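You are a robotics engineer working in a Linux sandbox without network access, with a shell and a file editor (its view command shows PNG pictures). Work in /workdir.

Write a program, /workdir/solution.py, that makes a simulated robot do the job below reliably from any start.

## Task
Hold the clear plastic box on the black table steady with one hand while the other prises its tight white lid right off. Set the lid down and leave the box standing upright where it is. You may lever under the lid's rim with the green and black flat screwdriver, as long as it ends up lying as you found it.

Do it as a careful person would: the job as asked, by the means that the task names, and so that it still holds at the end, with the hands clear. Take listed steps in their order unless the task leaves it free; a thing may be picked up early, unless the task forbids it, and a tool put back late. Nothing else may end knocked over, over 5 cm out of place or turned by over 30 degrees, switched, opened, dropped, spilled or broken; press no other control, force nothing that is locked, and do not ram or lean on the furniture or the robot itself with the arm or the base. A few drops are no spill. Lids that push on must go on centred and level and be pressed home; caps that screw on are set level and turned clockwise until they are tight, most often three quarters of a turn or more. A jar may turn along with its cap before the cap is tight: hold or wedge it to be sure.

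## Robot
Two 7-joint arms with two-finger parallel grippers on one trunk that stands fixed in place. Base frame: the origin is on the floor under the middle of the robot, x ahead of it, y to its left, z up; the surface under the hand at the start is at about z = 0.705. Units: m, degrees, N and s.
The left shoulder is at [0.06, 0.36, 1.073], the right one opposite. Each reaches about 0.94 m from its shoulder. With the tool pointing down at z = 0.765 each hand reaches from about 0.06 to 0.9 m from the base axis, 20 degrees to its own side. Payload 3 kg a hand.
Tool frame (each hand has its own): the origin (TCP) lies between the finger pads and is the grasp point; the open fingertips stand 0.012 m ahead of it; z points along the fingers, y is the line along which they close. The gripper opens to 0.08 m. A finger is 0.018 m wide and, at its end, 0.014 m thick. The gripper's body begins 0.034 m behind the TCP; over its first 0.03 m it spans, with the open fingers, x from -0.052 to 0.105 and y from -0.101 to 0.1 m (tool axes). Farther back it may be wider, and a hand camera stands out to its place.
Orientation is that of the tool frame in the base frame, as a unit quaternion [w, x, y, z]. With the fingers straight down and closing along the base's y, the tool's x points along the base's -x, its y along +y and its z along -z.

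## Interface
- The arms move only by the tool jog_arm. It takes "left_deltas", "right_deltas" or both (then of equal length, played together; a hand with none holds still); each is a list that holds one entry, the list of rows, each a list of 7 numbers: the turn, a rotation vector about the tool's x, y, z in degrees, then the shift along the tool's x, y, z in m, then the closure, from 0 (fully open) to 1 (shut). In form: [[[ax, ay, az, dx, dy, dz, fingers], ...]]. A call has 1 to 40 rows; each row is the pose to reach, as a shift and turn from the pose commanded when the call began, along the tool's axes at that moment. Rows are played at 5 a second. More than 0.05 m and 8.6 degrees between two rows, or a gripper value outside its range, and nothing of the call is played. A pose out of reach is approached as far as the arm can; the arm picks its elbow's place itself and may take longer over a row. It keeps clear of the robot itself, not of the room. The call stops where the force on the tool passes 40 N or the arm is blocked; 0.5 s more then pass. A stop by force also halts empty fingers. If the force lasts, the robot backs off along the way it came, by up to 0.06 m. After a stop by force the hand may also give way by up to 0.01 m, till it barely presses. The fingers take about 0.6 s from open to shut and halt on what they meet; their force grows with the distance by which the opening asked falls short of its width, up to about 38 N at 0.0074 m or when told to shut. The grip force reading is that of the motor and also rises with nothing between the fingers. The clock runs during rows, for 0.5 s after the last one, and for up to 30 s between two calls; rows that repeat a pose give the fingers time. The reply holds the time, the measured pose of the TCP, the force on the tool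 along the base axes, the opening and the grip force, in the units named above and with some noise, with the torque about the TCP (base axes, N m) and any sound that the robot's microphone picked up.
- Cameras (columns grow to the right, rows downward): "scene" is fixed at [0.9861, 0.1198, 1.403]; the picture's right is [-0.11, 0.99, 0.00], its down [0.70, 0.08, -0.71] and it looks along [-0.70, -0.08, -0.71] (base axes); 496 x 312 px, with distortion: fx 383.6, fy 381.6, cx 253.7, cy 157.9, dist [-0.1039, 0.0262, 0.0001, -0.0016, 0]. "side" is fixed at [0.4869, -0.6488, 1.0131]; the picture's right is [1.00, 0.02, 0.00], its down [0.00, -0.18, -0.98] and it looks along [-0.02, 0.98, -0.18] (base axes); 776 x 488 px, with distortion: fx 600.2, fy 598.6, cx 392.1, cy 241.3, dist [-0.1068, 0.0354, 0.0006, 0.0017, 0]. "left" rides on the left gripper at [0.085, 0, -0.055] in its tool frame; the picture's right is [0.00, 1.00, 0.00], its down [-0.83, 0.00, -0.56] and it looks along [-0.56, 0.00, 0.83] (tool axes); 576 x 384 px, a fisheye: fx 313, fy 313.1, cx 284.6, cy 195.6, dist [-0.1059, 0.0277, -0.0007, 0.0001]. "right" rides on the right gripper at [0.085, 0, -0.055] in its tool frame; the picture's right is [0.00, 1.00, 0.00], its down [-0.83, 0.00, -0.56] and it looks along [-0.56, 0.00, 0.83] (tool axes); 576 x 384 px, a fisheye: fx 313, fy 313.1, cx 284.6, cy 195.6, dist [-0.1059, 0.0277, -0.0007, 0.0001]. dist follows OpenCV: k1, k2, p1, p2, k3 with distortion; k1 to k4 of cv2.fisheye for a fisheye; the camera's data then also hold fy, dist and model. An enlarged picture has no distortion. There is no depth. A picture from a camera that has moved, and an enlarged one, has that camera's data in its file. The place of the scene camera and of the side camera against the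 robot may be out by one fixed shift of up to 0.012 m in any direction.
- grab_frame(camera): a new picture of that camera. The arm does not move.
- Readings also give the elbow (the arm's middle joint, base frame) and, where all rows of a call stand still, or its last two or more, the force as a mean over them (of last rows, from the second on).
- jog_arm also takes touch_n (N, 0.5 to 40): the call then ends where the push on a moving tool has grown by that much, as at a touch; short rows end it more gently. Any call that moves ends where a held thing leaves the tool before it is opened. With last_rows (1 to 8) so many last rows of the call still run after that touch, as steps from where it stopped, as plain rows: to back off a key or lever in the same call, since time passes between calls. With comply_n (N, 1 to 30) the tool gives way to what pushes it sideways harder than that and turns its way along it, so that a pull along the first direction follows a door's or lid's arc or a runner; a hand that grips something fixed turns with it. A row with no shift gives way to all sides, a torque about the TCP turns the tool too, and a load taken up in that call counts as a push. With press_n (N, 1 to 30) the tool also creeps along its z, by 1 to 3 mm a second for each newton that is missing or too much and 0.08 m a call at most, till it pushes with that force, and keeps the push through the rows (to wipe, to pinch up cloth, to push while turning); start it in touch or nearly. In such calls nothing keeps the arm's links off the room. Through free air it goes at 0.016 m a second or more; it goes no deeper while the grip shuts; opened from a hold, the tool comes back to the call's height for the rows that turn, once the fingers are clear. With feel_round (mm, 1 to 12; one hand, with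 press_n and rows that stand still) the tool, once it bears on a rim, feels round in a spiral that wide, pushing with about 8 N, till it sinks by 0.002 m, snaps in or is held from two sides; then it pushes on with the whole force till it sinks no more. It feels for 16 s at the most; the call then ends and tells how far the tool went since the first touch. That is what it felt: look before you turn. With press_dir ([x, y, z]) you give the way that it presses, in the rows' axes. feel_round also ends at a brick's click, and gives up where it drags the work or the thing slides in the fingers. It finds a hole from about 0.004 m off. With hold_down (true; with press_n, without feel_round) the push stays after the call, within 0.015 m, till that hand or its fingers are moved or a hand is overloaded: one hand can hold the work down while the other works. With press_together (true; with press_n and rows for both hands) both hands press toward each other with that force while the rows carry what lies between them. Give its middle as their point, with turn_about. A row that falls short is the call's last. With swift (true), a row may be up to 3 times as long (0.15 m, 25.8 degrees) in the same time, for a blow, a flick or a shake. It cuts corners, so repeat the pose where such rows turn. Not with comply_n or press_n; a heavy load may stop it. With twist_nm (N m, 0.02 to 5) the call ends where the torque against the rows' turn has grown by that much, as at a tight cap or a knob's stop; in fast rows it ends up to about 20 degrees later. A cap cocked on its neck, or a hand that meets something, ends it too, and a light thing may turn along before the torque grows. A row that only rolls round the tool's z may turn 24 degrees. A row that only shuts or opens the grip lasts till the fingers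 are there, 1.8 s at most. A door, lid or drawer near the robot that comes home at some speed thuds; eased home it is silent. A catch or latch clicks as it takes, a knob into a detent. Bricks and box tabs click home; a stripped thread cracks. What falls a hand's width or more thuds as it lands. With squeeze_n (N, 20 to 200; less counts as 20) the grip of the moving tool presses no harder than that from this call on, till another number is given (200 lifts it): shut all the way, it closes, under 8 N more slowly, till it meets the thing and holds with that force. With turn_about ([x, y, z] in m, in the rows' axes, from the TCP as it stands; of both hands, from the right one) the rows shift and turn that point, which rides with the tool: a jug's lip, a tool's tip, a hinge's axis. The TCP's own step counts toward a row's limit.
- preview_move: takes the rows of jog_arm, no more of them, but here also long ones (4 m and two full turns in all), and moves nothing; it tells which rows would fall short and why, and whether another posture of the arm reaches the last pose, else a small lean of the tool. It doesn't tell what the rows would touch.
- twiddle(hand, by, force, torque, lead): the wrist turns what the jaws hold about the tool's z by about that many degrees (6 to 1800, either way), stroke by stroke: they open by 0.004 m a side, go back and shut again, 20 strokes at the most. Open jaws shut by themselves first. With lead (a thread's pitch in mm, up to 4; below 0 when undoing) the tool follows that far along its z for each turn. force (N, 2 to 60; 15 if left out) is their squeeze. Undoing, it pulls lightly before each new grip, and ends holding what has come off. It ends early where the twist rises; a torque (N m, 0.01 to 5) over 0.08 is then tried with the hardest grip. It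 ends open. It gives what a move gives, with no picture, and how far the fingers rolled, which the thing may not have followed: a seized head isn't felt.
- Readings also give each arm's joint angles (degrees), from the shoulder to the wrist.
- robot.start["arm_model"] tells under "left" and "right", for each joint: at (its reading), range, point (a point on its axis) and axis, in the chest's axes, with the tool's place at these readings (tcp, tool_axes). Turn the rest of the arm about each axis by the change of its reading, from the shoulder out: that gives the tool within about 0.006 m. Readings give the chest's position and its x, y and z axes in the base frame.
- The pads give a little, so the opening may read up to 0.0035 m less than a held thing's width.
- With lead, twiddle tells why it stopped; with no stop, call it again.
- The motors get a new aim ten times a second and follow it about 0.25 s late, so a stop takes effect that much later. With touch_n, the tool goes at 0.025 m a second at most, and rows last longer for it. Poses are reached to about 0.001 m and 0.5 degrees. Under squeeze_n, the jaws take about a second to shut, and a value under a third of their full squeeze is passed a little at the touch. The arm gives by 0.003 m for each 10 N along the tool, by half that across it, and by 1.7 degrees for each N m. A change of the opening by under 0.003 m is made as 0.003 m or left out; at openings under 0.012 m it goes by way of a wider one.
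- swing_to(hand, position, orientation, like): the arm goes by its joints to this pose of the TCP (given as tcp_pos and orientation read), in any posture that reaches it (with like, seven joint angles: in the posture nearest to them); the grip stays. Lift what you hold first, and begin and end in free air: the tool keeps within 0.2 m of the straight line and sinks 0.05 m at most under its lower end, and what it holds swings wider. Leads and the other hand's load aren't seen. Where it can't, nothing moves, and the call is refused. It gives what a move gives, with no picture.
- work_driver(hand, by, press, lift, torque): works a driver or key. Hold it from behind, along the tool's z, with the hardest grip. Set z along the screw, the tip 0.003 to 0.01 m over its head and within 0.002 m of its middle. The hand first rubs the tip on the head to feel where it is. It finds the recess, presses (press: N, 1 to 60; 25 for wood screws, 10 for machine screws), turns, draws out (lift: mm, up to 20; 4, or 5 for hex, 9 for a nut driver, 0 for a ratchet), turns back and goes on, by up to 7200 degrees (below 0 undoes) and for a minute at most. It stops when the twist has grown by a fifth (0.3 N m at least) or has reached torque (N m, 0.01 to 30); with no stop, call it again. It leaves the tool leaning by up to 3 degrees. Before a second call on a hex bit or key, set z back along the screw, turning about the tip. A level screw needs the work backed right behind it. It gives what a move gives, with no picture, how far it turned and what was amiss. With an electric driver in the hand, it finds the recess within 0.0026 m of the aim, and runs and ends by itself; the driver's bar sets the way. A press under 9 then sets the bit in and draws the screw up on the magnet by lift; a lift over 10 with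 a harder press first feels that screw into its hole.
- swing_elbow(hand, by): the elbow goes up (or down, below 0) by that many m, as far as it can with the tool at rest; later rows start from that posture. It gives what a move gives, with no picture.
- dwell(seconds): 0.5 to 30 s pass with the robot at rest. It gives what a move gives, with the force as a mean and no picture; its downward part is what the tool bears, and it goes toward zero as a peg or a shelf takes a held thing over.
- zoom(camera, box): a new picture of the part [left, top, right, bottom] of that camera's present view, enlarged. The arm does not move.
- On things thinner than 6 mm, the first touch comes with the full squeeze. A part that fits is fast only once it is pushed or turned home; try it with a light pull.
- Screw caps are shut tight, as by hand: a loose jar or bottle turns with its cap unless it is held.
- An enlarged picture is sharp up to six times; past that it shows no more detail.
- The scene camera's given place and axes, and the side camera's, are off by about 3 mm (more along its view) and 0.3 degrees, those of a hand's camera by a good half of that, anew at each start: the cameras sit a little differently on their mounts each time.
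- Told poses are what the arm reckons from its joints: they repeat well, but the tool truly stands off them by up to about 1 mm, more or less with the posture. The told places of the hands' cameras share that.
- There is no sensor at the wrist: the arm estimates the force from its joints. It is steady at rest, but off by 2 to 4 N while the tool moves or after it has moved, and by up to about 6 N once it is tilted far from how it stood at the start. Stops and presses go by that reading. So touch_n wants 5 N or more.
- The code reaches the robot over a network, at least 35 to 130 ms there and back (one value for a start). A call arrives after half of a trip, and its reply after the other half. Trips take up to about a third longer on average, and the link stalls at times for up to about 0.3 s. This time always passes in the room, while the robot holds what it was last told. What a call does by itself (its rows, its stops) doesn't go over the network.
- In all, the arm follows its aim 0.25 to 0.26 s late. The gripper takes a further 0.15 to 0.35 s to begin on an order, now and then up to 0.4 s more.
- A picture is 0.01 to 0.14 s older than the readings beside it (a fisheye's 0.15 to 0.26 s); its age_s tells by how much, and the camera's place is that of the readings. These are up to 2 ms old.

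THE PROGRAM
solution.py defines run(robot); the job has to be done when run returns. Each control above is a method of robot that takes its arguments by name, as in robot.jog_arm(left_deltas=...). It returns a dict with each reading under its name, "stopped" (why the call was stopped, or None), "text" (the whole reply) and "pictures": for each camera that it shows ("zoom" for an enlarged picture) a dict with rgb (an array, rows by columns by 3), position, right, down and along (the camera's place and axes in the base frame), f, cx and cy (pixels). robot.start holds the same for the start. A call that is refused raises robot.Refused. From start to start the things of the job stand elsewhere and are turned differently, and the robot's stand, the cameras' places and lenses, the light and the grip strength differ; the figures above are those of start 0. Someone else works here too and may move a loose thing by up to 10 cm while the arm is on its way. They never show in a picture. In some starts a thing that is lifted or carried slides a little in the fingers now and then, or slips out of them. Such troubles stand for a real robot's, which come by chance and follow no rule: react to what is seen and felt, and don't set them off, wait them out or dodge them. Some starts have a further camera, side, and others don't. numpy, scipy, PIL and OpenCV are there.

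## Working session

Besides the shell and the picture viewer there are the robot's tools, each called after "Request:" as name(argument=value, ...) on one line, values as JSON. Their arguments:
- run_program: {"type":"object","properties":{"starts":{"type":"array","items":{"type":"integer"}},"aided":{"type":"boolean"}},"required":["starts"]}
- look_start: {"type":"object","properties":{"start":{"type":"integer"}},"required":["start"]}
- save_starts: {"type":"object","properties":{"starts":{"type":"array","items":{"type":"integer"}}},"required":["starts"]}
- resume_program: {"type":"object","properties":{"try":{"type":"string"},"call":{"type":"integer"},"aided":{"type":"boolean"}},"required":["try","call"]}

Start 0 reads:
time_s: 0.0
left_tcp_pos: [0.609, 0.2961, 1.0075]
left_orientation: [0.0, 0.0, 1.0, 0.0]
left_ft_force: [0.0, 0.0, 0.0]
left_wrist_torque: [0.0, 0.0, 0.0]
left_gripper_width: 0.0799
left_finger_force: 0.1
left_joint angles: [4.6, 4.9, 2.1, 122.3, -0.2, 52.8, 6.9]
left_elbow: [0.1681, 0.3482, 1.3809]
right_tcp_pos: [0.6147, -0.153, 1.004]
right_orientation: [0.0, 0.0, 1.0, 0.0]
right_ft_force: [0.0, 0.0, 0.0]
right_wrist_torque: [0.0, 0.0, 0.0]
right_gripper_width: 0.0799
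right_finger_force: 0.1
right_joint angles: [16.8, 11.4, 3.8, 114.1, -0.9, 54.5, 21.0]
right_elbow: [0.1952, -0.3132, 1.367]
chest position: [0.0001, -0.0001, 1.0732]
chest axes: [[1.0, 0.0004, 0.0], [-0.0004, 1.0, 0.0], [0.0, 0.0, 1.0]]
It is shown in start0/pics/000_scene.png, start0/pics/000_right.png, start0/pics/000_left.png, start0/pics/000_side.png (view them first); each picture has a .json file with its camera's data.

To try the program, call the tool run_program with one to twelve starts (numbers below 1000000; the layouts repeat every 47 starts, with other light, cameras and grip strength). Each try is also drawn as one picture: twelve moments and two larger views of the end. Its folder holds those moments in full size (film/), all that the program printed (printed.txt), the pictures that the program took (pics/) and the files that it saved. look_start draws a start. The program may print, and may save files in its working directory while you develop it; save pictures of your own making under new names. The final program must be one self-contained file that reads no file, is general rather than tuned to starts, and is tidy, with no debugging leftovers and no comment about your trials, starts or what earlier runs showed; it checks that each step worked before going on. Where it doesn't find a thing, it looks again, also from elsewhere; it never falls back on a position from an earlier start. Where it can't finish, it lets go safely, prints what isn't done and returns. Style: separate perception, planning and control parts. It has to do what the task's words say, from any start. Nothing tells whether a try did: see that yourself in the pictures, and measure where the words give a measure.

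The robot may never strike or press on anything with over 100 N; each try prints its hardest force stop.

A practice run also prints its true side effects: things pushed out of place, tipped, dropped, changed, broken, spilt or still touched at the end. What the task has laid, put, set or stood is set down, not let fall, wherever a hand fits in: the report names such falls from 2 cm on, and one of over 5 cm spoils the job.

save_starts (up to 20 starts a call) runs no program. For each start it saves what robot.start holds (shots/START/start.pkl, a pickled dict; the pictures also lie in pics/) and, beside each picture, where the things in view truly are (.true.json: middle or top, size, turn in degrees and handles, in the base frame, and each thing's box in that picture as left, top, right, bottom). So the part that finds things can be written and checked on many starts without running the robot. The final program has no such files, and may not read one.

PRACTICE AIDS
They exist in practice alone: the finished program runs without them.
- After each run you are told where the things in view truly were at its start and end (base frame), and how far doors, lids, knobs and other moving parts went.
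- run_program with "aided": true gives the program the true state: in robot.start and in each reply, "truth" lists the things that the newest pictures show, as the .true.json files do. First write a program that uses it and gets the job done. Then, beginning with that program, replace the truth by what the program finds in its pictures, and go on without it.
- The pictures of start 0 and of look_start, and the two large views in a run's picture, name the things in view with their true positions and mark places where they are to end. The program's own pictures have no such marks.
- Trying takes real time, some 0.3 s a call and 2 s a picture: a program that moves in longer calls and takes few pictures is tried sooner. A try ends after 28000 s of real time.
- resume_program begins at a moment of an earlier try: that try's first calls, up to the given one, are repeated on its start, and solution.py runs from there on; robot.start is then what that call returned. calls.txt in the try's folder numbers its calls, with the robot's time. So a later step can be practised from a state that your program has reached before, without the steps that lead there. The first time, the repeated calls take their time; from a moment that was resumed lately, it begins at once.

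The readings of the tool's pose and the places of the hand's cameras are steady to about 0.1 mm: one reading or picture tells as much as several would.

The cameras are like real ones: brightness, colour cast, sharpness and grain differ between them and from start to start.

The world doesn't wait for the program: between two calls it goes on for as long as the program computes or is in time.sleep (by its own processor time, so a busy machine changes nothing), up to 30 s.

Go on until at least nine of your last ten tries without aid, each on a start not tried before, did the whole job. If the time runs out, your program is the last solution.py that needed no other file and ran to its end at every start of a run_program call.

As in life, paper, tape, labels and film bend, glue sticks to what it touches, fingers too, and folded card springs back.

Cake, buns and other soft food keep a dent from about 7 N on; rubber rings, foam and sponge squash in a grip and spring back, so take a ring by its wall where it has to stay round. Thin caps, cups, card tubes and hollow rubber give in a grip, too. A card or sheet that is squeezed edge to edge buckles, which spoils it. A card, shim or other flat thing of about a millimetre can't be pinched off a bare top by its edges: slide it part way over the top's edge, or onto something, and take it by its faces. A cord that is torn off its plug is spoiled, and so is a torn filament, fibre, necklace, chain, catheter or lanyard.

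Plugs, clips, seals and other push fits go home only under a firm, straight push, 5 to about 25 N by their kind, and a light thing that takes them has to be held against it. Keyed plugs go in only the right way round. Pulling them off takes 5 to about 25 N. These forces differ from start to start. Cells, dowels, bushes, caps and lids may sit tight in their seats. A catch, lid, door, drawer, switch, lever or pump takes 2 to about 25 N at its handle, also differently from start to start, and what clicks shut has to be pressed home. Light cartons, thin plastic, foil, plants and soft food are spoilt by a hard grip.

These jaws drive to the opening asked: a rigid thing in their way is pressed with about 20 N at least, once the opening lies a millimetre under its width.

```bash
cd /workdir; ls -laR . | head -60; for f in start0/pics/*.json; do echo $f; cat $f; echo; done; nproc; free -g; python3 -V; pip list 2>/dev/null
```

```text
.:
total 16
drwxr-xr-x  4 agent agent 4096 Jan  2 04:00 .
drwxr-xr-x 22 root  root  4096 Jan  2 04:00 ..
drwxr-xr-x  2 agent agent 4096 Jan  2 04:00 pics
drwxr-xr-x  3 agent agent 4096 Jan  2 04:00 start0

./pics:
total 8
drwxr-xr-x 2 agent agent 4096 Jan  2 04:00 .
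drwxr-xr-x 4 agent agent 4096 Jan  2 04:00 ..

./start0:
total 12
drwxr-xr-x 3 agent agent 4096 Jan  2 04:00 .
drwxr-xr-x 4 agent agent 4096 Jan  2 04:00 ..
drwxr-xr-x 2 agent agent 4096 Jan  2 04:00 pics

./start0/pics:
total 1408
drwxr-xr-x 2 agent agent   4096 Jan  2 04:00 .
drwxr-xr-x 3 agent agent   4096 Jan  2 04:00 ..
-rw-r--r-- 1 agent agent    272 Jan  1  1970 000_left.json
-rw-r--r-- 1 agent agent 338081 Jan  1  1970 000_left.png
-rw-r--r-- 1 agent agent    274 Jan  1  1970 000_right.json
-rw-r--r-- 1 agent agent 369417 Jan  1  1970 000_right.png
-rw-r--r-- 1 agent agent    275 Jan  1  1970 000_scene.json
-rw-r--r-- 1 agent agent 234368 Jan  1  1970 000_scene.png
-rw-r--r-- 1 agent agent    274 Jan  1  1970 000_side.json
-rw-r--r-- 1 agent agent 466060 Jan  1  1970 000_side.png
start0/pics/000_left.json
{"position": [0.524, 0.2955, 1.0621], "right": [-0.0033, 1.0, -0.0001], "down": [0.8265, 0.0028, 0.5629], "along": [0.5629, 0.0017, -0.8265], "f": 313.0, "cx": 284.6, "cy": 195.6, "fy": 313.1, "dist": [-0.1059, 0.0277, -0.0007, 0.0001], "model": "fisheye", "age_s": 0.221}
start0/pics/000_right.json
{"position": [0.5287, -0.1529, 1.0595], "right": [-0.0033, 1.0, -0.0003], "down": [0.8263, 0.0029, 0.5632], "along": [0.5632, 0.0017, -0.8263], "f": 313.0, "cx": 284.6, "cy": 195.6, "fy": 313.1, "dist": [-0.1059, 0.0277, -0.0007, 0.0001], "model": "fisheye", "age_s": 0.185}
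start0/pics/000_scene.json
{"position": [0.9861, 0.1198, 1.403], "right": [-0.1106, 0.9939, 0.0], "down": [0.7011, 0.078, -0.7088], "along": [-0.7044, -0.0784, -0.7054], "f": 383.6, "cx": 253.7, "cy": 157.9, "fy": 381.6, "dist": [-0.1039, 0.0262, 0.0001, -0.0016, 0], "model": "radial", "age_s": 0.091}
start0/pics/000_side.json
{"position": [0.4869, -0.6488, 1.0131], "right": [0.9999, 0.016, 0.0], "down": [0.0029, -0.1788, -0.9839], "along": [-0.0157, 0.9838, -0.1788], "f": 600.2, "cx": 392.1, "cy": 241.3, "fy": 598.6, "dist": [-0.1068, 0.0354, 0.0006, 0.0017, 0], "model": "radial", "age_s": 0.11}
2
               total        used        free      shared  buff/cache   available
Mem:               3           0           3           0           0           3
Swap:              0           0           0
Python 3.13.15
```

View /workdir/start0/pics/000_scene.png

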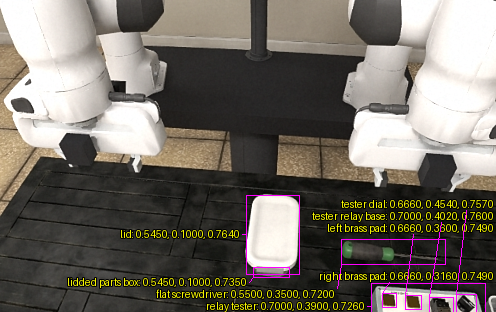

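View /workdir/start0/pics/000_right.png

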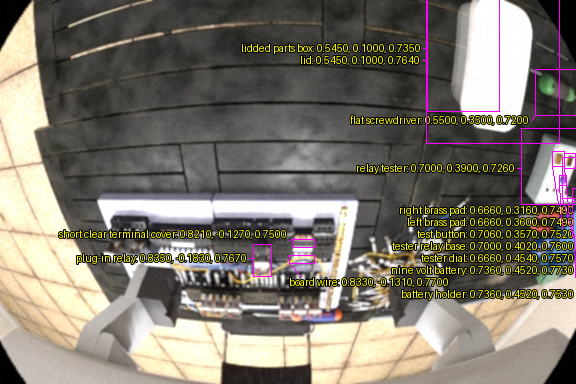

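View /workdir/start0/pics/000_left.png

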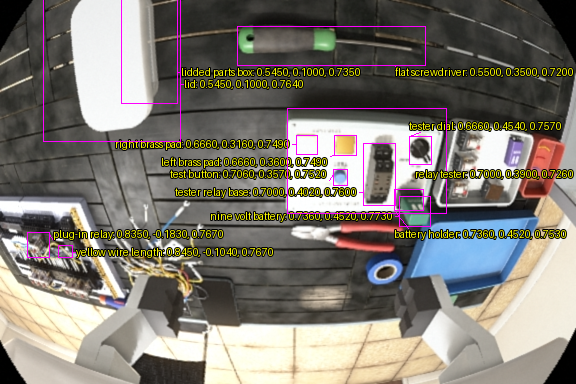

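View /workdir/start0/pics/000_side.png

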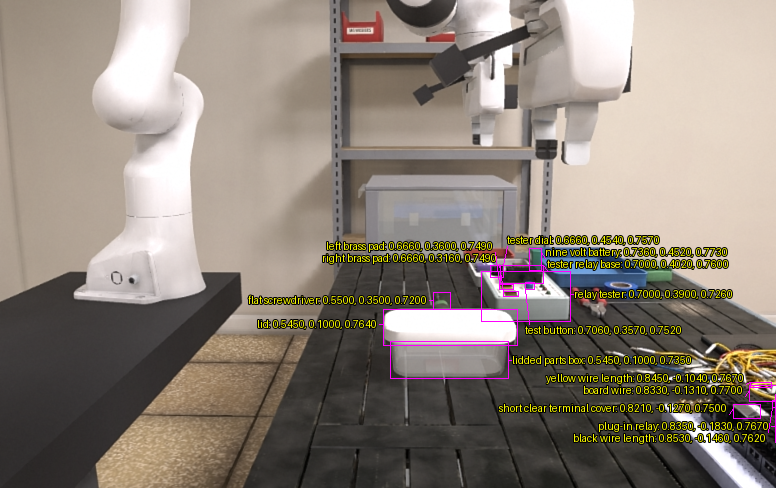

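Request:
save_starts(starts=[0,1,2,3,4,5,6,7,8,9,10,11,12,13,14,15,16,17,18,19])

```text
shots/0: start.pkl, pics/000_scene.true.json, pics/000_right.true.json, pics/000_left.true.json, pics/000_side.true.json
shots/1: start.pkl, pics/000_scene.true.json, pics/000_right.true.json, pics/000_left.true.json, pics/000_side.true.json
shots/2: start.pkl, pics/000_scene.true.json, pics/000_right.true.json, pics/000_left.true.json, pics/000_side.true.json
shots/3: start.pkl, pics/000_scene.true.json, pics/000_right.true.json, pics/000_left.true.json, pics/000_side.true.json
shots/4: start.pkl, pics/000_scene.true.json, pics/000_right.true.json, pics/000_left.true.json, pics/000_side.true.json
shots/5: start.pkl, pics/000_scene.true.json, pics/000_right.true.json, pics/000_left.true.json, pics/000_side.true.json
shots/6: start.pkl, pics/000_scene.true.json, pics/000_right.true.json, pics/000_left.true.json, pics/000_side.true.json
shots/7: start.pkl, pics/000_scene.true.json, pics/000_right.true.json, pics/000_left.true.json, pics/000_side.true.json
shots/8: start.pkl, pics/000_scene.true.json, pics/000_right.true.json, pics/000_left.true.json, pics/000_side.true.json
shots/9: start.pkl, pics/000_scene.true.json, pics/000_right.true.json, pics/000_left.true.json, pics/000_side.true.json
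shots/10: start.pkl, pics/000_scene.true.json, pics/000_right.true.json, pics/000_left.true.json, pics/000_side.true.json
shots/11: start.pkl, pics/000_scene.true.json, pics/000_right.true.json, pics/000_left.true.json, pics/000_side.true.json
shots/12: start.pkl, pics/000_scene.true.json, pics/000_right.true.json, pics/000_left.true.json, pics/000_side.true.json
shots/13: start.pkl, pics/000_scene.true.json, pics/000_right.true.json, pics/000_left.true.json, pics/000_side.true.json
shots/14: start.pkl, pics/000_scene.true.json, pics/000_right.true.json, pics/000_left.true.json, pics/000_side.true.json
shots/15: start.pkl, pics/000_scene.true.json, pics/000_right.true.json, pics/000_left.true.json, pics/000_side.true.json
shots/16: start.pkl, pics/000_scene.true.json, pics/000_right.true.json, pics/000_left.true.json, pics/000_side.true.json
shots/17: start.pkl, pics/000_scene.true.json, pics/000_right.true.json, pics/000_left.true.json, pics/000_side.true.json
shots/18: start.pkl, pics/000_scene.true.json, pics/000_right.true.json, pics/000_left.true.json, pics/000_side.true.json
shots/19: start.pkl, pics/000_scene.true.json, pics/000_right.true.json, pics/000_left.true.json, pics/000_side.true.json
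```

```bash
cd /workdir; ls shots/0 shots/0/pics; cat shots/0/pics/000_scene.true.json; echo; python3 -c "
import pickle
s=pickle.load(open('shots/0/start.pkl','rb'))
for k,v in s.items():
    if k=='pictures':
        for c,p in v.items(): print(c,{a:(b.shape if a=='rgb' else b) for a,b in p.items()})
    else: print(k,v)
"
```

```text
shots/0:
pics
start.pkl

shots/0/pics:
000_left.json
000_left.png
000_left.true.json
000_right.json
000_right.png
000_right.true.json
000_scene.json
000_scene.png
000_scene.true.json
000_side.json
000_side.png
000_side.true.json
{"time_s": 0.0, "things": [{"name": "lidded parts box", "centre": [0.545, 0.1, 0.735], "size": [0.162, 0.09, 0.061], "yaw": -180.0, "tilt": 0, "foot_top_z": [0.705, 0.766], "box": [253, 267, 289, 277]}, {"name": "right brass pad", "centre": [0.666, 0.316, 0.749], "moves": "slides", "axis": [0.0, 1.0, 0.0], "now": 0.0, "shut_open": [0.0, 0.0], "box": [382, 293, 396, 307]}, {"name": "left brass pad", "centre": [0.666, 0.36, 0.749], "moves": "slides", "axis": [0.0, 1.0, 0.0], "now": 0.0, "shut_open": [0.0, 0.0], "box": [405, 295, 421, 309]}, {"name": "test button", "centre": [0.706, 0.357, 0.752], "handles": [[0.706, 0.357, 0.757]], "moves": "slides", "axis": [0.0, 0.0, -1.0], "now": -0.0, "shut_open": [0.0, 0.003]}, {"name": "tester relay base", "centre": [0.7, 0.402, 0.76], "moves": "slides", "axis": [0.0, 1.0, 0.0], "now": 0.0, "shut_open": [0.0, 0.0], "box": [429, 297, 453, 319]}, {"name": "flat screwdriver", "centre": [0.55, 0.35, 0.72], "size": [0.214, 0.034, 0.031], "yaw": 90.0, "tilt": 0, "foot_top_z": [0.705, 0.736], "handles": [[0.55, 0.29, 0.72]], "box": [341, 239, 445, 264]}, {"name": "tester dial", "centre": [0.666, 0.454, 0.757], "handles": [[0.666, 0.454, 0.76]], "moves": "turns", "axis": [0.0, 0.0,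 -1.0], "pivot": [0.666, 0.454, 0.747], "now": 0.0, "shut_open": [0.0, 80.0], "box": [456, 294, 476, 313]}, {"name": "nine volt battery", "centre": [0.736, 0.452, 0.773], "size": [0.026, 0.017, 0.048], "yaw": 90.0, "tilt": 0, "foot_top_z": [0.749, 0.797]}, {"name": "relay tester", "centre": [0.7, 0.39, 0.726], "size": [0.19, 0.124, 0.042], "yaw": 90.0, "tilt": 0, "foot_top_z": [0.705, 0.747], "box": [371, 283, 485, 321]}, {"name": "lid", "centre": [0.545, 0.1, 0.764], "size": [0.17, 0.098, 0.017], "yaw": -180.0, "tilt": 0, "foot_top_z": [0.756, 0.773], "box": [246, 195, 299, 274]}, {"name": "board wire", "centre": [0.833, -0.131, 0.77], "size": [0.037, 0.016, 0.006], "yaw": 90.0, "tilt": 0, "foot_top_z": [0.767, 0.773]}, {"name": "plug-in relay", "centre": [0.835, -0.183, 0.767], "size": [0.022, 0.028, 0.042], "yaw": 90.0, "tilt": 0, "foot_top_z": [0.746, 0.788]}, {"name": "battery holder", "centre": [0.736, 0.452, 0.753], "moves": "slides", "axis": [0.0, 1.0, 0.0], "now": 0.0, "shut_open": [0.0, 0.0]}, {"name": "short clear terminal cover", "centre": [0.821, -0.127, 0.75], "size": [0.027, 0.015, 0.001], "yaw": 90.0, "tilt": 0, "foot_top_z": [0.75, 0.751]}, {"name": "yellow wire length", "centre": [0.845, -0.104, 0.767], "moves": "turns", "axis": [0.82, -0.57, 0.0], "pivot": [0.83, -0.114, 0.769], "now": 0.0, "shut_open": [0.0, 110.0]}, {"name": "black wire length", "centre": [0.853, -0.146, 0.762], "moves": "turns", "axis": [0.96, 0.3, 0.0], "pivot": [0.844, -0.132, 0.762], "now": -0.0, "shut_open": [0.0, 110.0]}]}
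stopped None
text time_s: 0.0
left_tcp_pos: [0.609, 0.2961, 1.0075]
left_orientation: [0.0, 0.0, 1.0, 0.0]
left_ft_force: [0.0, 0.0, 0.0]
left_wrist_torque: [0.0, 0.0, 0.0]
left_gripper_width: 0.0799
left_finger_force: 0.1
left_joint angles: [4.6, 4.9, 2.1, 122.3, -0.2, 52.8, 6.9]
left_elbow: [0.1681, 0.3482, 1.3809]
right_tcp_pos: [0.6147, -0.153, 1.004]
right_orientation: [0.0, 0.0, 1.0, 0.0]
right_ft_force: [0.0, 0.0, 0.0]
right_wrist_torque: [0.0, 0.0, 0.0]
right_gripper_width: 0.0799
right_finger_force: 0.1
right_joint angles: [16.8, 11.4, 3.8, 114.1, -0.9, 54.5, 21.0]
right_elbow: [0.1952, -0.3132, 1.367]
chest position: [0.0001, -0.0001, 1.0732]
chest axes: [[1.0, 0.0004, 0.0], [-0.0004, 1.0, 0.0], [0.0, 0.0, 1.0]]
time_s 0.0
left_tcp_pos [0.609, 0.2961, 1.0075]
left_orientation [0.0, 0.0, 1.0, 0.0]
left_ft_force [0.0, 0.0, 0.0]
left_wrist_torque [0.0, 0.0, 0.0]
left_gripper_width 0.0799
left_finger_force 0.1
left_joint angles [4.6, 4.9, 2.1, 122.3, -0.2, 52.8, 6.9]
left_elbow [0.1681, 0.3482, 1.3809]
right_tcp_pos [0.6147, -0.153, 1.004]
right_orientation [0.0, 0.0, 1.0, 0.0]
right_ft_force [0.0, 0.0, 0.0]
right_wrist_torque [0.0, 0.0, 0.0]
right_gripper_width 0.0799
right_finger_force 0.1
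right_joint angles [16.8, 11.4, 3.8, 114.1, -0.9, 54.5, 21.0]
right_elbow [0.1952, -0.3132, 1.367]
chest position [0.0001, -0.0001, 1.0732]
chest axes [[1.0, 0.0004, 0.0], [-0.0004, 1.0, 0.0], [0.0, 0.0, 1.0]]
scene {'position': array([0.9861, 0.1198, 1.403 ]), 'right': array([-0.1106,  0.9939,  0.    ]), 'down': array([ 0.7011,  0.078 , -0.7088]), 'along': array([-0.7044, -0.0784, -0.7054]), 'f': 383.6, 'cx': 253.7, 'cy': 157.9, 'fy': 381.6, 'dist': array([-1.039e-01,  2.620e-02,  1.000e-04, -1.600e-03,  0.000e+00]), 'model': 'radial', 'age_s': 0.091, 'rgb': (312, 496, 3)}
right {'position': array([ 0.5287, -0.1529,  1.0595]), 'right': array([-3.3e-03,  1.0e+00, -3.0e-04]), 'down': array([0.8263, 0.0029, 0.5632]), 'along': array([ 0.5632,  0.0017, -0.8263]), 'f': 313.0, 'cx': 284.6, 'cy': 195.6, 'fy': 313.1, 'dist': array([-1.059e-01,  2.770e-02, -7.000e-04,  1.000e-04]), 'model': 'fisheye', 'age_s': 0.185, 'rgb': (384, 576, 3)}
left {'position': array([0.524 , 0.2955, 1.0621]), 'right': array([-3.3e-03,  1.0e+00, -1.0e-04]), 'down': array([0.8265, 0.0028, 0.5629]), 'along': array([ 0.5629,  0.0017, -0.8265]), 'f': 313.0, 'cx': 284.6, 'cy': 195.6, 'fy': 313.1, 'dist': array([-1.059e-01,  2.770e-02, -7.000e-04,  1.000e-04]), 'model': 'fisheye', 'age_s': 0.221, 'rgb': (384, 576, 3)}
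side {'position': array([ 0.4869, -0.6488,  1.0131]), 'right': array([0.9999, 0.016 , 0.    ]), 'down': array([ 0.0029, -0.1788, -0.9839]), 'along': array([-0.0157,  0.9838, -0.1788]), 'f': 600.2, 'cx': 392.1, 'cy': 241.3, 'fy': 598.6, 'dist': array([-0.1068,  0.0354,  0.0006,  0.0017,  0.    ]), 'model': 'radial', 'age_s': 0.11, 'rgb': (488, 776, 3)}
arm_model {'left': {'at': [4.6, 4.89, 2.09, 122.31, -0.23, 52.79, 6.85], 'range': [[-164.0, 164.0], [-99.0, 99.0], [-164.0, 164.0], [6.0, 174.0], [-164.0, 164.0], [-33.0, 179.0], [-209.0, 119.0]], 'point': [[0.06, 0.36, 0.0], [0.06, 0.36, 0.0], [0.0869, 0.3578, 0.3148], [0.1685, 0.3482, 0.3078], [0.5218, 0.3063, 0.1413], [0.5218, 0.3063, 0.1413], [0.6092, 0.2959, 0.0344]], 'axis': [[0.0, 0.0, -1.0], [0.0802, 0.9968, 0.0], [-0.085, 0.0068, -0.9964], [0.1164, 0.9932, -0.0031], [-0.7909, 0.0946, 0.6046], [0.1189, 0.9929, 0.0001], [-0.0002, -0.0001, 1.0]], 'slides': [False, False, False, False, False, False, False], 'tcp': [0.6092, 0.2959, -0.0656], 'tool_axes': [[-1.0, -0.0005, -0.0002], [-0.0005, 1.0, 0.0001], [0.0002, 0.0001, -1.0]]}, 'right': {'at': [16.8, 11.38, 3.8, 114.08, -0.93, 54.55, 21.04], 'range': [[-164.0, 164.0], [-99.0, 99.0], [-164.0, 164.0], [6.0, 174.0], [-164.0, 164.0], [-33.0, 179.0], [-209.0, 119.0]], 'point': [[0.06, -0.36, 0.0], [0.06, -0.36, 0.0], [0.1197, -0.342, 0.3098], [0.1953, -0.3134, 0.2936], [0.5325, -0.185, 0.1382], [0.5325, -0.185, 0.1382], [0.6146, -0.1534, 0.0312]], 'axis': [[0.0, 0.0, 1.0], [-0.2891, 0.9573, 0.0], [0.1888, 0.057, 0.9804], [-0.3506, 0.9364, 0.0131], [0.7604, 0.2928, -0.5796], [-0.3595, 0.9332, -0.0002], [0.0005, 0.0, -1.0]], 'slides': [False, False, False, False, False, False, False], 'tcp': [0.6147, -0.1534, -0.0688], 'tool_axes': [[-1.0, -0.0004, -0.0005], [-0.0004, 1.0, 0.0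], [0.0005, 0.0, -1.0]]}}
```

Request:
save_starts(starts=[20,21,22,23,24,25,26,27,28,29,30,31,32,33,34,35])

```text
shots/20: start.pkl, pics/000_scene.true.json, pics/000_right.true.json, pics/000_left.true.json, pics/000_side.true.json
shots/21: start.pkl, pics/000_scene.true.json, pics/000_right.true.json, pics/000_left.true.json, pics/000_side.true.json
shots/22: start.pkl, pics/000_scene.true.json, pics/000_right.true.json, pics/000_left.true.json, pics/000_side.true.json
shots/23: start.pkl, pics/000_scene.true.json, pics/000_right.true.json, pics/000_left.true.json, pics/000_side.true.json
shots/24: start.pkl, pics/000_scene.true.json, pics/000_right.true.json, pics/000_left.true.json, pics/000_side.true.json
shots/25: start.pkl, pics/000_scene.true.json, pics/000_right.true.json, pics/000_left.true.json, pics/000_side.true.json
shots/26: start.pkl, pics/000_scene.true.json, pics/000_right.true.json, pics/000_left.true.json, pics/000_side.true.json
shots/27: start.pkl, pics/000_scene.true.json, pics/000_right.true.json, pics/000_left.true.json, pics/000_side.true.json
shots/28: start.pkl, pics/000_scene.true.json, pics/000_right.true.json, pics/000_left.true.json, pics/000_side.true.json
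shots/29: start.pkl, pics/000_scene.true.json, pics/000_right.true.json, pics/000_left.true.json, pics/000_side.true.json
shots/30: start.pkl, pics/000_scene.true.json, pics/000_right.true.json, pics/000_left.true.json, pics/000_side.true.json
shots/31: start.pkl, pics/000_scene.true.json, pics/000_right.true.json, pics/000_left.true.json, pics/000_side.true.json
shots/32: start.pkl, pics/000_scene.true.json, pics/000_right.true.json, pics/000_left.true.json, pics/000_side.true.json
shots/33: start.pkl, pics/000_scene.true.json, pics/000_right.true.json, pics/000_left.true.json, pics/000_side.true.json
shots/34: start.pkl, pics/000_scene.true.json, pics/000_right.true.json, pics/000_left.true.json, pics/000_side.true.json
shots/35: start.pkl, pics/000_scene.true.json, pics/000_right.true.json, pics/000_left.true.json, pics/000_side.true.json
```

```bash
cd /workdir; cat > tab.py <<'E'
import pickle,json,glob,numpy as np
for i in range(36):
    s=pickle.load(open(f'shots/{i}/start.pkl','rb'))
    T={}
    for f in glob.glob(f'shots/{i}/pics/*.true.json'):
        for t in json.load(open(f))['things']: T[t['name']]=t
    b=T.get('lidded parts box');l=T.get('lid');d=T.get('flat screwdriver');r=T.get('relay tester')
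    print(i,list(s['pictures']).count('side'),'box',b['centre'],b['size'],b['yaw'],b['foot_top_z'],'lid',l['size'],l['foot_top_z'],'sd',d and (d['centre'][:2],d['yaw']),'tester',r and (r['centre'][:2],r['yaw']), np.round(s['pictures']['scene']['position'],2))
for i in range(36):
    s=pickle.load(open(f'shots/{i}/start.pkl','rb'))
    print(i,s['left_tcp_pos'],s['right_tcp_pos'],s['left_orientation'],s['chest position'],s['pictures']['scene']['rgb'].shape,s['pictures']['left']['rgb'].shape,s['pictures']['left'].get('model'),s['pictures']['left']['f'], s['pictures']['side']['position'] if 'side' in s['pictures'] else None)
E
python3 tab.py
python3 -c "
from PIL import Image
W=Image.new('RGB',(4*496,4*312))
for k in range(16):
    im=Image.open(f'shots/{k}/pics/000_scene.png').resize((496,312)); W.paste(im,((k%4)*496,(k//4)*312))
W.save('m_scene.png')
"
```

```text
0 1 box [0.545, 0.1, 0.735] [0.162, 0.09, 0.061] -180.0 [0.705, 0.766] lid [0.17, 0.098, 0.017] [0.756, 0.773] sd ([0.55, 0.35], 90.0) tester ([0.7, 0.39], 90.0) [0.99 0.12 1.4 ]
1 1 box [0.58, 0.022, 0.735] [0.162, 0.09, 0.061] 180.0 [0.705, 0.766] lid [0.17, 0.098, 0.017] [0.756, 0.773] sd ([0.55, 0.4], 90.0) tester None [0.89 0.03 1.46]
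2 1 box [0.63, 0.041, 0.735] [0.162, 0.09, 0.061] -180.0 [0.705, 0.766] lid [0.17, 0.098, 0.017] [0.756, 0.773] sd None tester None [ 1.03 -0.23  1.32]
3 1 box [0.63, 0.064, 0.735] [0.162, 0.09, 0.061] -180.0 [0.705, 0.766] lid [0.17, 0.098, 0.017] [0.756, 0.773] sd ([0.6, 0.35], 90.0) tester ([0.785, 0.354], 90.0) [1.08 0.06 1.4 ]
4 1 box [0.575, 0.15, 0.735] [0.162, 0.09, 0.061] -180.0 [0.705, 0.766] lid [0.17, 0.098, 0.017] [0.756, 0.773] sd ([0.6, 0.4], 90.0) tester ([0.73, 0.44], 90.0) [0.92 0.37 1.37]
5 1 box [0.553, 0.15, 0.735] [0.162, 0.09, 0.061] -180.0 [0.705, 0.766] lid [0.17, 0.098, 0.017] [0.756, 0.773] sd ([0.6, 0.4], 90.0) tester ([0.708, 0.44], 90.0) [ 0.33 -0.57  1.33]
6 1 box [0.58, 0.071, 0.735] [0.162, 0.09, 0.061] -180.0 [0.705, 0.766] lid [0.17, 0.098, 0.017] [0.756, 0.773] sd ([0.55, 0.35], 90.0) tester ([0.735, 0.361], 90.0) [ 0.34 -0.53  1.3 ]
7 1 box [0.68, 0.0, 0.735] [0.162, 0.09, 0.061] -180.0 [0.705, 0.766] lid [0.17, 0.098, 0.017] [0.756, 0.773] sd ([0.65, 0.3], 90.0) tester ([0.835, 0.29], 90.0) [ 1.17 -0.16  1.22]
8 1 box [0.539, 0.15, 0.735] [0.162, 0.09, 0.061] -180.0 [0.705, 0.766] lid [0.17, 0.098, 0.017] [0.756, 0.773] sd ([0.6, 0.4], 90.0) tester ([0.694, 0.44], 90.0) [1.07 0.63 1.62]
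9 1 box [0.58, -0.041, 0.735] [0.162, 0.09, 0.061] 180.0 [0.705, 0.766] lid [0.17, 0.098, 0.017] [0.756, 0.773] sd ([0.55, 0.35], 90.0) tester ([0.735, 0.249], 90.0) [1.01 0.15 1.39]
10 1 box [0.68, 0.06, 0.735] [0.162, 0.09, 0.061] -180.0 [0.705, 0.766] lid [0.17, 0.098, 0.017] [0.756, 0.773] sd ([0.65, 0.35], 90.0) tester ([0.835, 0.35], 90.0) [ 0.19 -0.46  1.29]
11 1 box [0.68, 0.067, 0.735] [0.162, 0.09, 0.061] 180.0 [0.705, 0.766] lid [0.17, 0.098, 0.017] [0.756, 0.773] sd ([0.65, 0.4], 90.0) tester ([0.835, 0.357], 90.0) [1.08 0.08 1.4 ]
12 1 box [0.68, -0.017, 0.735] [0.162, 0.09, 0.061] -180.0 [0.705, 0.766] lid [0.17, 0.098, 0.017] [0.756, 0.773] sd ([0.65, 0.35], 90.0) tester None [ 0.99 -0.17  1.44]
13 1 box [0.63, -0.012, 0.735] [0.162, 0.09, 0.061] -180.0 [0.705, 0.766] lid [0.17, 0.098, 0.017] [0.756, 0.773] sd ([0.6, 0.35], 90.0) tester ([0.785, 0.278], 90.0) [ 0.28 -0.61  1.25]
14 1 box [0.68, 0.004, 0.735] [0.162, 0.09, 0.061] -180.0 [0.705, 0.766] lid [0.17, 0.098, 0.017] [0.756, 0.773] sd ([0.65, 0.3], 90.0) tester ([0.835, 0.294], 90.0) [ 1.17 -0.05  1.25]
15 1 box [0.63, 0.056, 0.735] [0.162, 0.09, 0.061] -180.0 [0.705, 0.766] lid [0.17, 0.098, 0.017] [0.756, 0.773] sd ([0.6, 0.4], 90.0) tester ([0.785, 0.346], 90.0) [0.12 0.51 1.24]
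16 1 box [0.63, -0.011, 0.735] [0.162, 0.09, 0.061] 180.0 [0.705, 0.766] lid [0.17, 0.098, 0.017] [0.756, 0.773] sd ([0.6, 0.3], 90.0) tester ([0.785, 0.279], 90.0) [1.06 0.17 1.39]
17 1 box [0.63, 0.067, 0.735] [0.162, 0.09, 0.061] 180.0 [0.705, 0.766] lid [0.17, 0.098, 0.017] [0.756, 0.773] sd ([0.6, 0.4], 90.0) tester ([0.785, 0.357], 90.0) [1.02 0.22 1.39]
18 1 box [0.575, 0.05, 0.735] [0.162, 0.09, 0.061] -180.0 [0.705, 0.766] lid [0.17, 0.098, 0.017] [0.756, 0.773] sd ([0.6, 0.3], 90.0) tester ([0.73, 0.34], 90.0) [ 1.03 -0.13  1.45]
19 1 box [0.58, 0.033, 0.735] [0.162, 0.09, 0.061] -180.0 [0.705, 0.766] lid [0.17, 0.098, 0.017] [0.756, 0.773] sd None tester None [ 0.16 -0.55  1.26]
20 1 box [0.63, 0.068, 0.735] [0.162, 0.09, 0.061] -180.0 [0.705, 0.766] lid [0.17, 0.098, 0.017] [0.756, 0.773] sd ([0.6, 0.4], 90.0) tester ([0.785, 0.358], 90.0) [0.96 0.16 1.41]
21 1 box [0.58, 0.059, 0.735] [0.162, 0.09, 0.061] -180.0 [0.705, 0.766] lid [0.17, 0.098, 0.017] [0.756, 0.773] sd ([0.55, 0.35], 90.0) tester None [0.21 0.5  1.3 ]
22 1 box [0.68, -0.086, 0.735] [0.162, 0.09, 0.061] -180.0 [0.705, 0.766] lid [0.17, 0.098, 0.017] [0.756, 0.773] sd ([0.65, 0.3], 90.0) tester ([0.835, 0.204], 90.0) [1.03 0.42 1.24]
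23 1 box [0.55, 0.1, 0.735] [0.162, 0.09, 0.061] -180.0 [0.705, 0.766] lid [0.17, 0.098, 0.017] [0.756, 0.773] sd ([0.6, 0.35], 90.0) tester ([0.705, 0.39], 90.0) [0.97 0.09 1.43]
24 1 box [0.582, 0.05, 0.735] [0.162, 0.09, 0.061] -180.0 [0.705, 0.766] lid [0.17, 0.098, 0.017] [0.756, 0.773] sd ([0.6, 0.3], 90.0) tester ([0.737, 0.34], 90.0) [ 1.03 -0.11  1.37]
25 1 box [0.63, 0.054, 0.735] [0.162, 0.09, 0.061] 180.0 [0.705, 0.766] lid [0.17, 0.098, 0.017] [0.756, 0.773] sd ([0.6, 0.35], 90.0) tester ([0.785, 0.344], 90.0) [0.98 0.17 1.37]
26 1 box [0.63, 0.055, 0.735] [0.162, 0.09, 0.061] -180.0 [0.705, 0.766] lid [0.17, 0.098, 0.017] [0.756, 0.773] sd ([0.6, 0.35], 90.0) tester ([0.785, 0.345], 90.0) [ 1.08 -0.    1.3 ]
27 1 box [0.566, 0.1, 0.735] [0.162, 0.09, 0.061] -180.0 [0.705, 0.766] lid [0.17, 0.098, 0.017] [0.756, 0.773] sd ([0.6, 0.35], 90.0) tester ([0.721, 0.39], 90.0) [ 1.06 -0.04  1.23]
28 1 box [0.63, 0.116, 0.735] [0.162, 0.09, 0.061] -180.0 [0.705, 0.766] lid [0.17, 0.098, 0.017] [0.756, 0.773] sd ([0.6, 0.4], 90.0) tester None [0.87 0.31 1.42]
29 1 box [0.63, 0.052, 0.735] [0.162, 0.09, 0.061] -180.0 [0.705, 0.766] lid [0.17, 0.098, 0.017] [0.756, 0.773] sd ([0.6, 0.4], 90.0) tester ([0.785, 0.342], 90.0) [1.03 0.23 1.4 ]
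30 1 box [0.526, 0.1, 0.735] [0.162, 0.09, 0.061] -180.0 [0.705, 0.766] lid [0.17, 0.098, 0.017] [0.756, 0.773] sd ([0.55, 0.35], 90.0) tester ([0.681, 0.39], 90.0) [0.97 0.11 1.41]
31 1 box [0.572, 0.1, 0.735] [0.162, 0.09, 0.061] -180.0 [0.705, 0.766] lid [0.17, 0.098, 0.017] [0.756, 0.773] sd ([0.6, 0.35], 90.0) tester ([0.727, 0.39], 90.0) [ 0.82 -0.39  1.39]
32 1 box [0.63, 0.042, 0.735] [0.162, 0.09, 0.061] 180.0 [0.705, 0.766] lid [0.17, 0.098, 0.017] [0.756, 0.773] sd ([0.6, 0.35], 90.0) tester ([0.785, 0.332], 90.0) [1.02 0.15 1.35]
33 1 box [0.63, 0.094, 0.735] [0.162, 0.09, 0.061] -180.0 [0.705, 0.766] lid [0.17, 0.098, 0.017] [0.756, 0.773] sd ([0.6, 0.4], 90.0) tester ([0.785, 0.384], 90.0) [1.01 0.24 1.38]
34 1 box [0.592, 0.15, 0.735] [0.162, 0.09, 0.061] 180.0 [0.705, 0.766] lid [0.17, 0.098, 0.017] [0.756, 0.773] sd ([0.6, 0.4], 90.0) tester None [0.97 0.18 1.38]
35 1 box [0.58, 0.035, 0.735] [0.162, 0.09, 0.061] -180.0 [0.705, 0.766] lid [0.17, 0.098, 0.017] [0.756, 0.773] sd ([0.55, 0.35], 90.0) tester ([0.735, 0.325], 90.0) [0.99 0.19 1.33]
0 [0.609, 0.2961, 1.0075] [0.6147, -0.153, 1.004] [0.0, 0.0, 1.0, 0.0] [0.0001, -0.0001, 1.0732] (312, 496, 3) (384, 576, 3) fisheye 313.0 [ 0.4869 -0.6488  1.0131]
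1 [0.4952, 0.252, 0.982] [0.5675, -0.2038, 0.9644] [0.0, 0.0, 1.0, 0.0] [0.0, -0.0, 1.0729] (312, 496, 3) (384, 576, 3) fisheye 313.0 [ 0.1648 -0.5529  1.0651]
2 [0.5051, 0.1663, 1.0166] [0.6303, -0.2396, 0.972] [-0.001, 0.0, 1.0, 0.0] [-0.0, -0.0001, 1.0729] (312, 496, 3) (384, 576, 3) fisheye 313.0 [ 0.2944 -0.6012  1.1739]
3 [0.5718, 0.3121, 1.0328] [0.5071, -0.2051, 0.9817] [0.0, 0.0, 1.0, 0.0] [-0.0, -0.0001, 1.0729] (312, 496, 3) (384, 576, 3) fisheye 313.0 [ 0.9599 -0.4992  1.1357]
4 [0.477, 0.3306, 0.944] [0.5291, -0.1002, 1.0218] [0.0, -0.001, 1.0, 0.0] [0.0001, -0.0, 1.0729] (312, 496, 3) (384, 576, 3) fisheye 313.0 [ 0.9777 -0.3423  1.079 ]
5 [0.5347, 0.379, 1.0206] [0.6616, -0.1947, 1.0462] [0.0, 0.001, 1.0, 0.0] [0.0001, -0.0001, 1.0731] (312, 496, 3) (384, 576, 3) fisheye 313.0 [ 1.2605 -0.0485  1.0644]
6 [0.5743, 0.1959, 1.0025] [0.6011, -0.1817, 1.0187] [-0.001, -0.001, 1.0, 0.0] [-0.0, 0.0, 1.073] (312, 496, 3) (384, 576, 3) fisheye 313.0 [ 1.0642 -0.3384  1.0636]
7 [0.579, 0.172, 0.9782] [0.5412, -0.2145, 1.0152] [-0.001, -0.001, 1.0, 0.0] [-0.0003, -0.0001, 1.0729] (312, 496, 3) (384, 576, 3) fisheye 313.0 [ 0.9676 -0.9545  1.0789]
8 [0.4825, 0.3454, 0.9893] [0.5141, -0.0924, 0.9541] [0.0, 0.0, 1.0, 0.0] [-0.0001, -0.0001, 1.0731] (312, 496, 3) (384, 576, 3) fisheye 313.0 [0.0574 0.703  1.0242]
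9 [0.648, 0.1996, 1.0215] [0.486, -0.2295, 0.978] [0.0, 0.0, 1.0, 0.0] [-0.0001, 0.0, 1.0729] (312, 496, 3) (384, 576, 3) fisheye 313.0 [0.2204 0.6444 1.0408]
10 [0.6018, 0.3203, 1.0148] [0.6254, -0.2594, 0.9585] [0.0, 0.0, 1.0, 0.0] [-0.0, 0.0001, 1.0731] (312, 496, 3) (384, 576, 3) fisheye 313.0 [1.2181 0.3815 1.1273]
11 [0.5825, 0.2194, 0.9691] [0.5225, -0.2236, 1.0251] [0.001, 0.001, 1.0, 0.0] [-0.0, -0.0002, 1.0729] (312, 496, 3) (384, 576, 3) fisheye 313.0 [ 0.1513 -0.5185  1.0724]
12 [0.5222, 0.1276, 0.9904] [0.6414, -0.279, 0.9676] [0.002, 0.001, 1.0, -0.001] [-0.0, 0.0, 1.0729] (312, 496, 3) (384, 576, 3) fisheye 313.0 [1.1145 0.3217 1.0578]
13 [0.5817, 0.2551, 1.0034] [0.6165, -0.2865, 1.0086] [0.0, -0.003, 1.0, 0.0] [0.0001, -0.0002, 1.073] (312, 496, 3) (384, 576, 3) fisheye 313.0 [0.3288 0.6297 1.1835]
14 [0.6189, 0.1828, 0.9911] [0.5645, -0.2385, 0.9825] [0.0, 0.001, 1.0, 0.001] [0.0001, -0.0001, 1.0729] (312, 496, 3) (384, 576, 3) fisheye 313.0 [0.7232 0.605  1.0782]
15 [0.5293, 0.3018, 1.0251] [0.5285, -0.1508, 1.0337] [0.0, 0.0, 1.0, 0.0] [-0.0001, 0.0, 1.073] (312, 496, 3) (384, 576, 3) fisheye 313.0 [0.7972 0.722  1.0059]
16 [0.6485, 0.2558, 0.9448] [0.5954, -0.284, 1.0123] [0.0, 0.0, 1.0, 0.0] [0.0003, -0.0, 1.0731] (312, 496, 3) (384, 576, 3) fisheye 313.0 [ 0.1809 -0.6115  1.1225]
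17 [0.5188, 0.2876, 1.0413] [0.5234, -0.14, 1.0062] [0.0, 0.0, 1.0, 0.0] [0.0, -0.0001, 1.0731] (312, 496, 3) (384, 576, 3) fisheye 313.0 [ 0.841  -0.8367  1.3226]
18 [0.5943, 0.29, 1.002] [0.5806, -0.3289, 1.0173] [0.001, 0.0, 1.0, 0.0] [-0.0, -0.0001, 1.0729] (312, 496, 3) (384, 576, 3) fisheye 313.0 [ 0.3097 -0.7413  1.1387]
19 [0.5724, 0.2395, 1.0287] [0.6087, -0.2698, 0.9783] [0.0, -0.001, 1.0, 0.0] [-0.0001, -0.0001, 1.073] (312, 496, 3) (384, 576, 3) fisheye 313.0 [0.2543 0.6432 1.1162]
20 [0.4941, 0.2082, 1.0237] [0.5326, -0.1654, 0.9873] [0.001, -0.001, 1.0, 0.0] [-0.0001, 0.0001, 1.073] (312, 496, 3) (384, 576, 3) fisheye 313.0 [ 1.0898 -0.3481  1.0204]
21 [0.5535, 0.2113, 1.046] [0.5571, -0.2732, 0.9498] [0.0, 0.001, 1.0, 0.0] [-0.0002, 0.0001, 1.073] (312, 496, 3) (384, 576, 3) fisheye 313.0 [1.179  0.0861 1.1186]
22 [0.5754, 0.1737, 0.9779] [0.4968, -0.2735, 1.05] [0.0, -0.001, 1.0, 0.0] [0.0001, 0.0002, 1.0729] (312, 496, 3) (384, 576, 3) fisheye 313.0 [0.1681 0.5053 1.0856]
23 [0.4922, 0.291, 1.0005] [0.5522, -0.1957, 1.0442] [0.0, -0.003, 1.0, -0.001] [-0.0001, 0.0, 1.0731] (312, 496, 3) (384, 576, 3) fisheye 313.0 [ 0.1714 -0.5581  1.1907]
24 [0.4618, 0.2317, 1.0033] [0.4982, -0.2848, 1.0078] [0.001, -0.002, 1.0, -0.001] [0.0, -0.0001, 1.073] (312, 496, 3) (384, 576, 3) fisheye 313.0 [1.0308 0.4203 1.079 ]
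25 [0.5038, 0.1909, 0.971] [0.4888, -0.2017, 1.0065] [0.0, 0.0, 1.0, -0.001] [0.0, -0.0, 1.0731] (312, 496, 3) (384, 576, 3) fisheye 313.0 [ 1.1337 -0.7732  1.2207]
26 [0.4873, 0.2033, 0.9911] [0.4955, -0.2108, 0.9806] [0.0, 0.0, 1.0, 0.0] [0.0001, 0.0, 1.0731] (312, 496, 3) (384, 576, 3) fisheye 313.0 [ 1.2274 -0.7056  1.1964]
27 [0.5319, 0.2012, 0.9461] [0.5521, -0.1398, 1.0287] [0.0, 0.0, 1.0, 0.0] [-0.0, 0.0001, 1.073] (312, 496, 3) (384, 576, 3) fisheye 313.0 [ 0.3363 -0.6108  1.0551]
28 [0.4958, 0.2559, 1.0157] [0.5438, -0.1185, 0.9668] [0.0, 0.0, 1.0, 0.0] [-0.0001, 0.0002, 1.073] (312, 496, 3) (384, 576, 3) fisheye 313.0 [ 1.0637 -0.3382  1.0033]
29 [0.5447, 0.2954, 1.0317] [0.5438, -0.1988, 1.0027] [0.0, -0.001, 1.0, 0.0] [-0.0002, -0.0001, 1.0728] (312, 496, 3) (384, 576, 3) fisheye 313.0 [0.291  0.6789 1.1306]
30 [0.544, 0.295, 1.0203] [0.4929, -0.2168, 1.008] [0.0, 0.0, 1.0, 0.0] [-0.0002, 0.0001, 1.0731] (312, 496, 3) (384, 576, 3) fisheye 313.0 [0.4217 0.7528 1.0897]
31 [0.5146, 0.2126, 1.0478] [0.5158, -0.2231, 0.9706] [0.0, 0.0, 1.0, 0.0] [0.0001, 0.0001, 1.0731] (312, 496, 3) (384, 576, 3) fisheye 313.0 [0.9962 0.4366 1.1033]
32 [0.5425, 0.1979, 1.006] [0.4797, -0.2224, 0.9741] [0.0, 0.0, 1.0, 0.0] [0.0, 0.0, 1.0729] (312, 496, 3) (384, 576, 3) fisheye 313.0 [ 1.0503 -0.4217  1.078 ]
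33 [0.6153, 0.2488, 0.9848] [0.6491, -0.225, 0.9735] [0.0, -0.001, 1.0, 0.0] [-0.0002, 0.0002, 1.0729] (312, 496, 3) (384, 576, 3) fisheye 313.0 [ 1.0376 -0.4719  1.0555]
34 [0.4855, 0.2636, 0.963] [0.5846, -0.163, 0.9775] [0.0, 0.0, 1.0, 0.0] [-0.0002, -0.0001, 1.073] (312, 496, 3) (384, 576, 3) fisheye 313.0 [ 0.2325 -0.5366  1.0942]
35 [0.5113, 0.2544, 0.9771] [0.5193, -0.177, 0.9517] [-0.001, 0.002, 1.0, 0.001] [-0.0, -0.0, 1.0731] (312, 496, 3) (384, 576, 3) fisheye 313.0 [0.1696 0.5953 1.0758]
```

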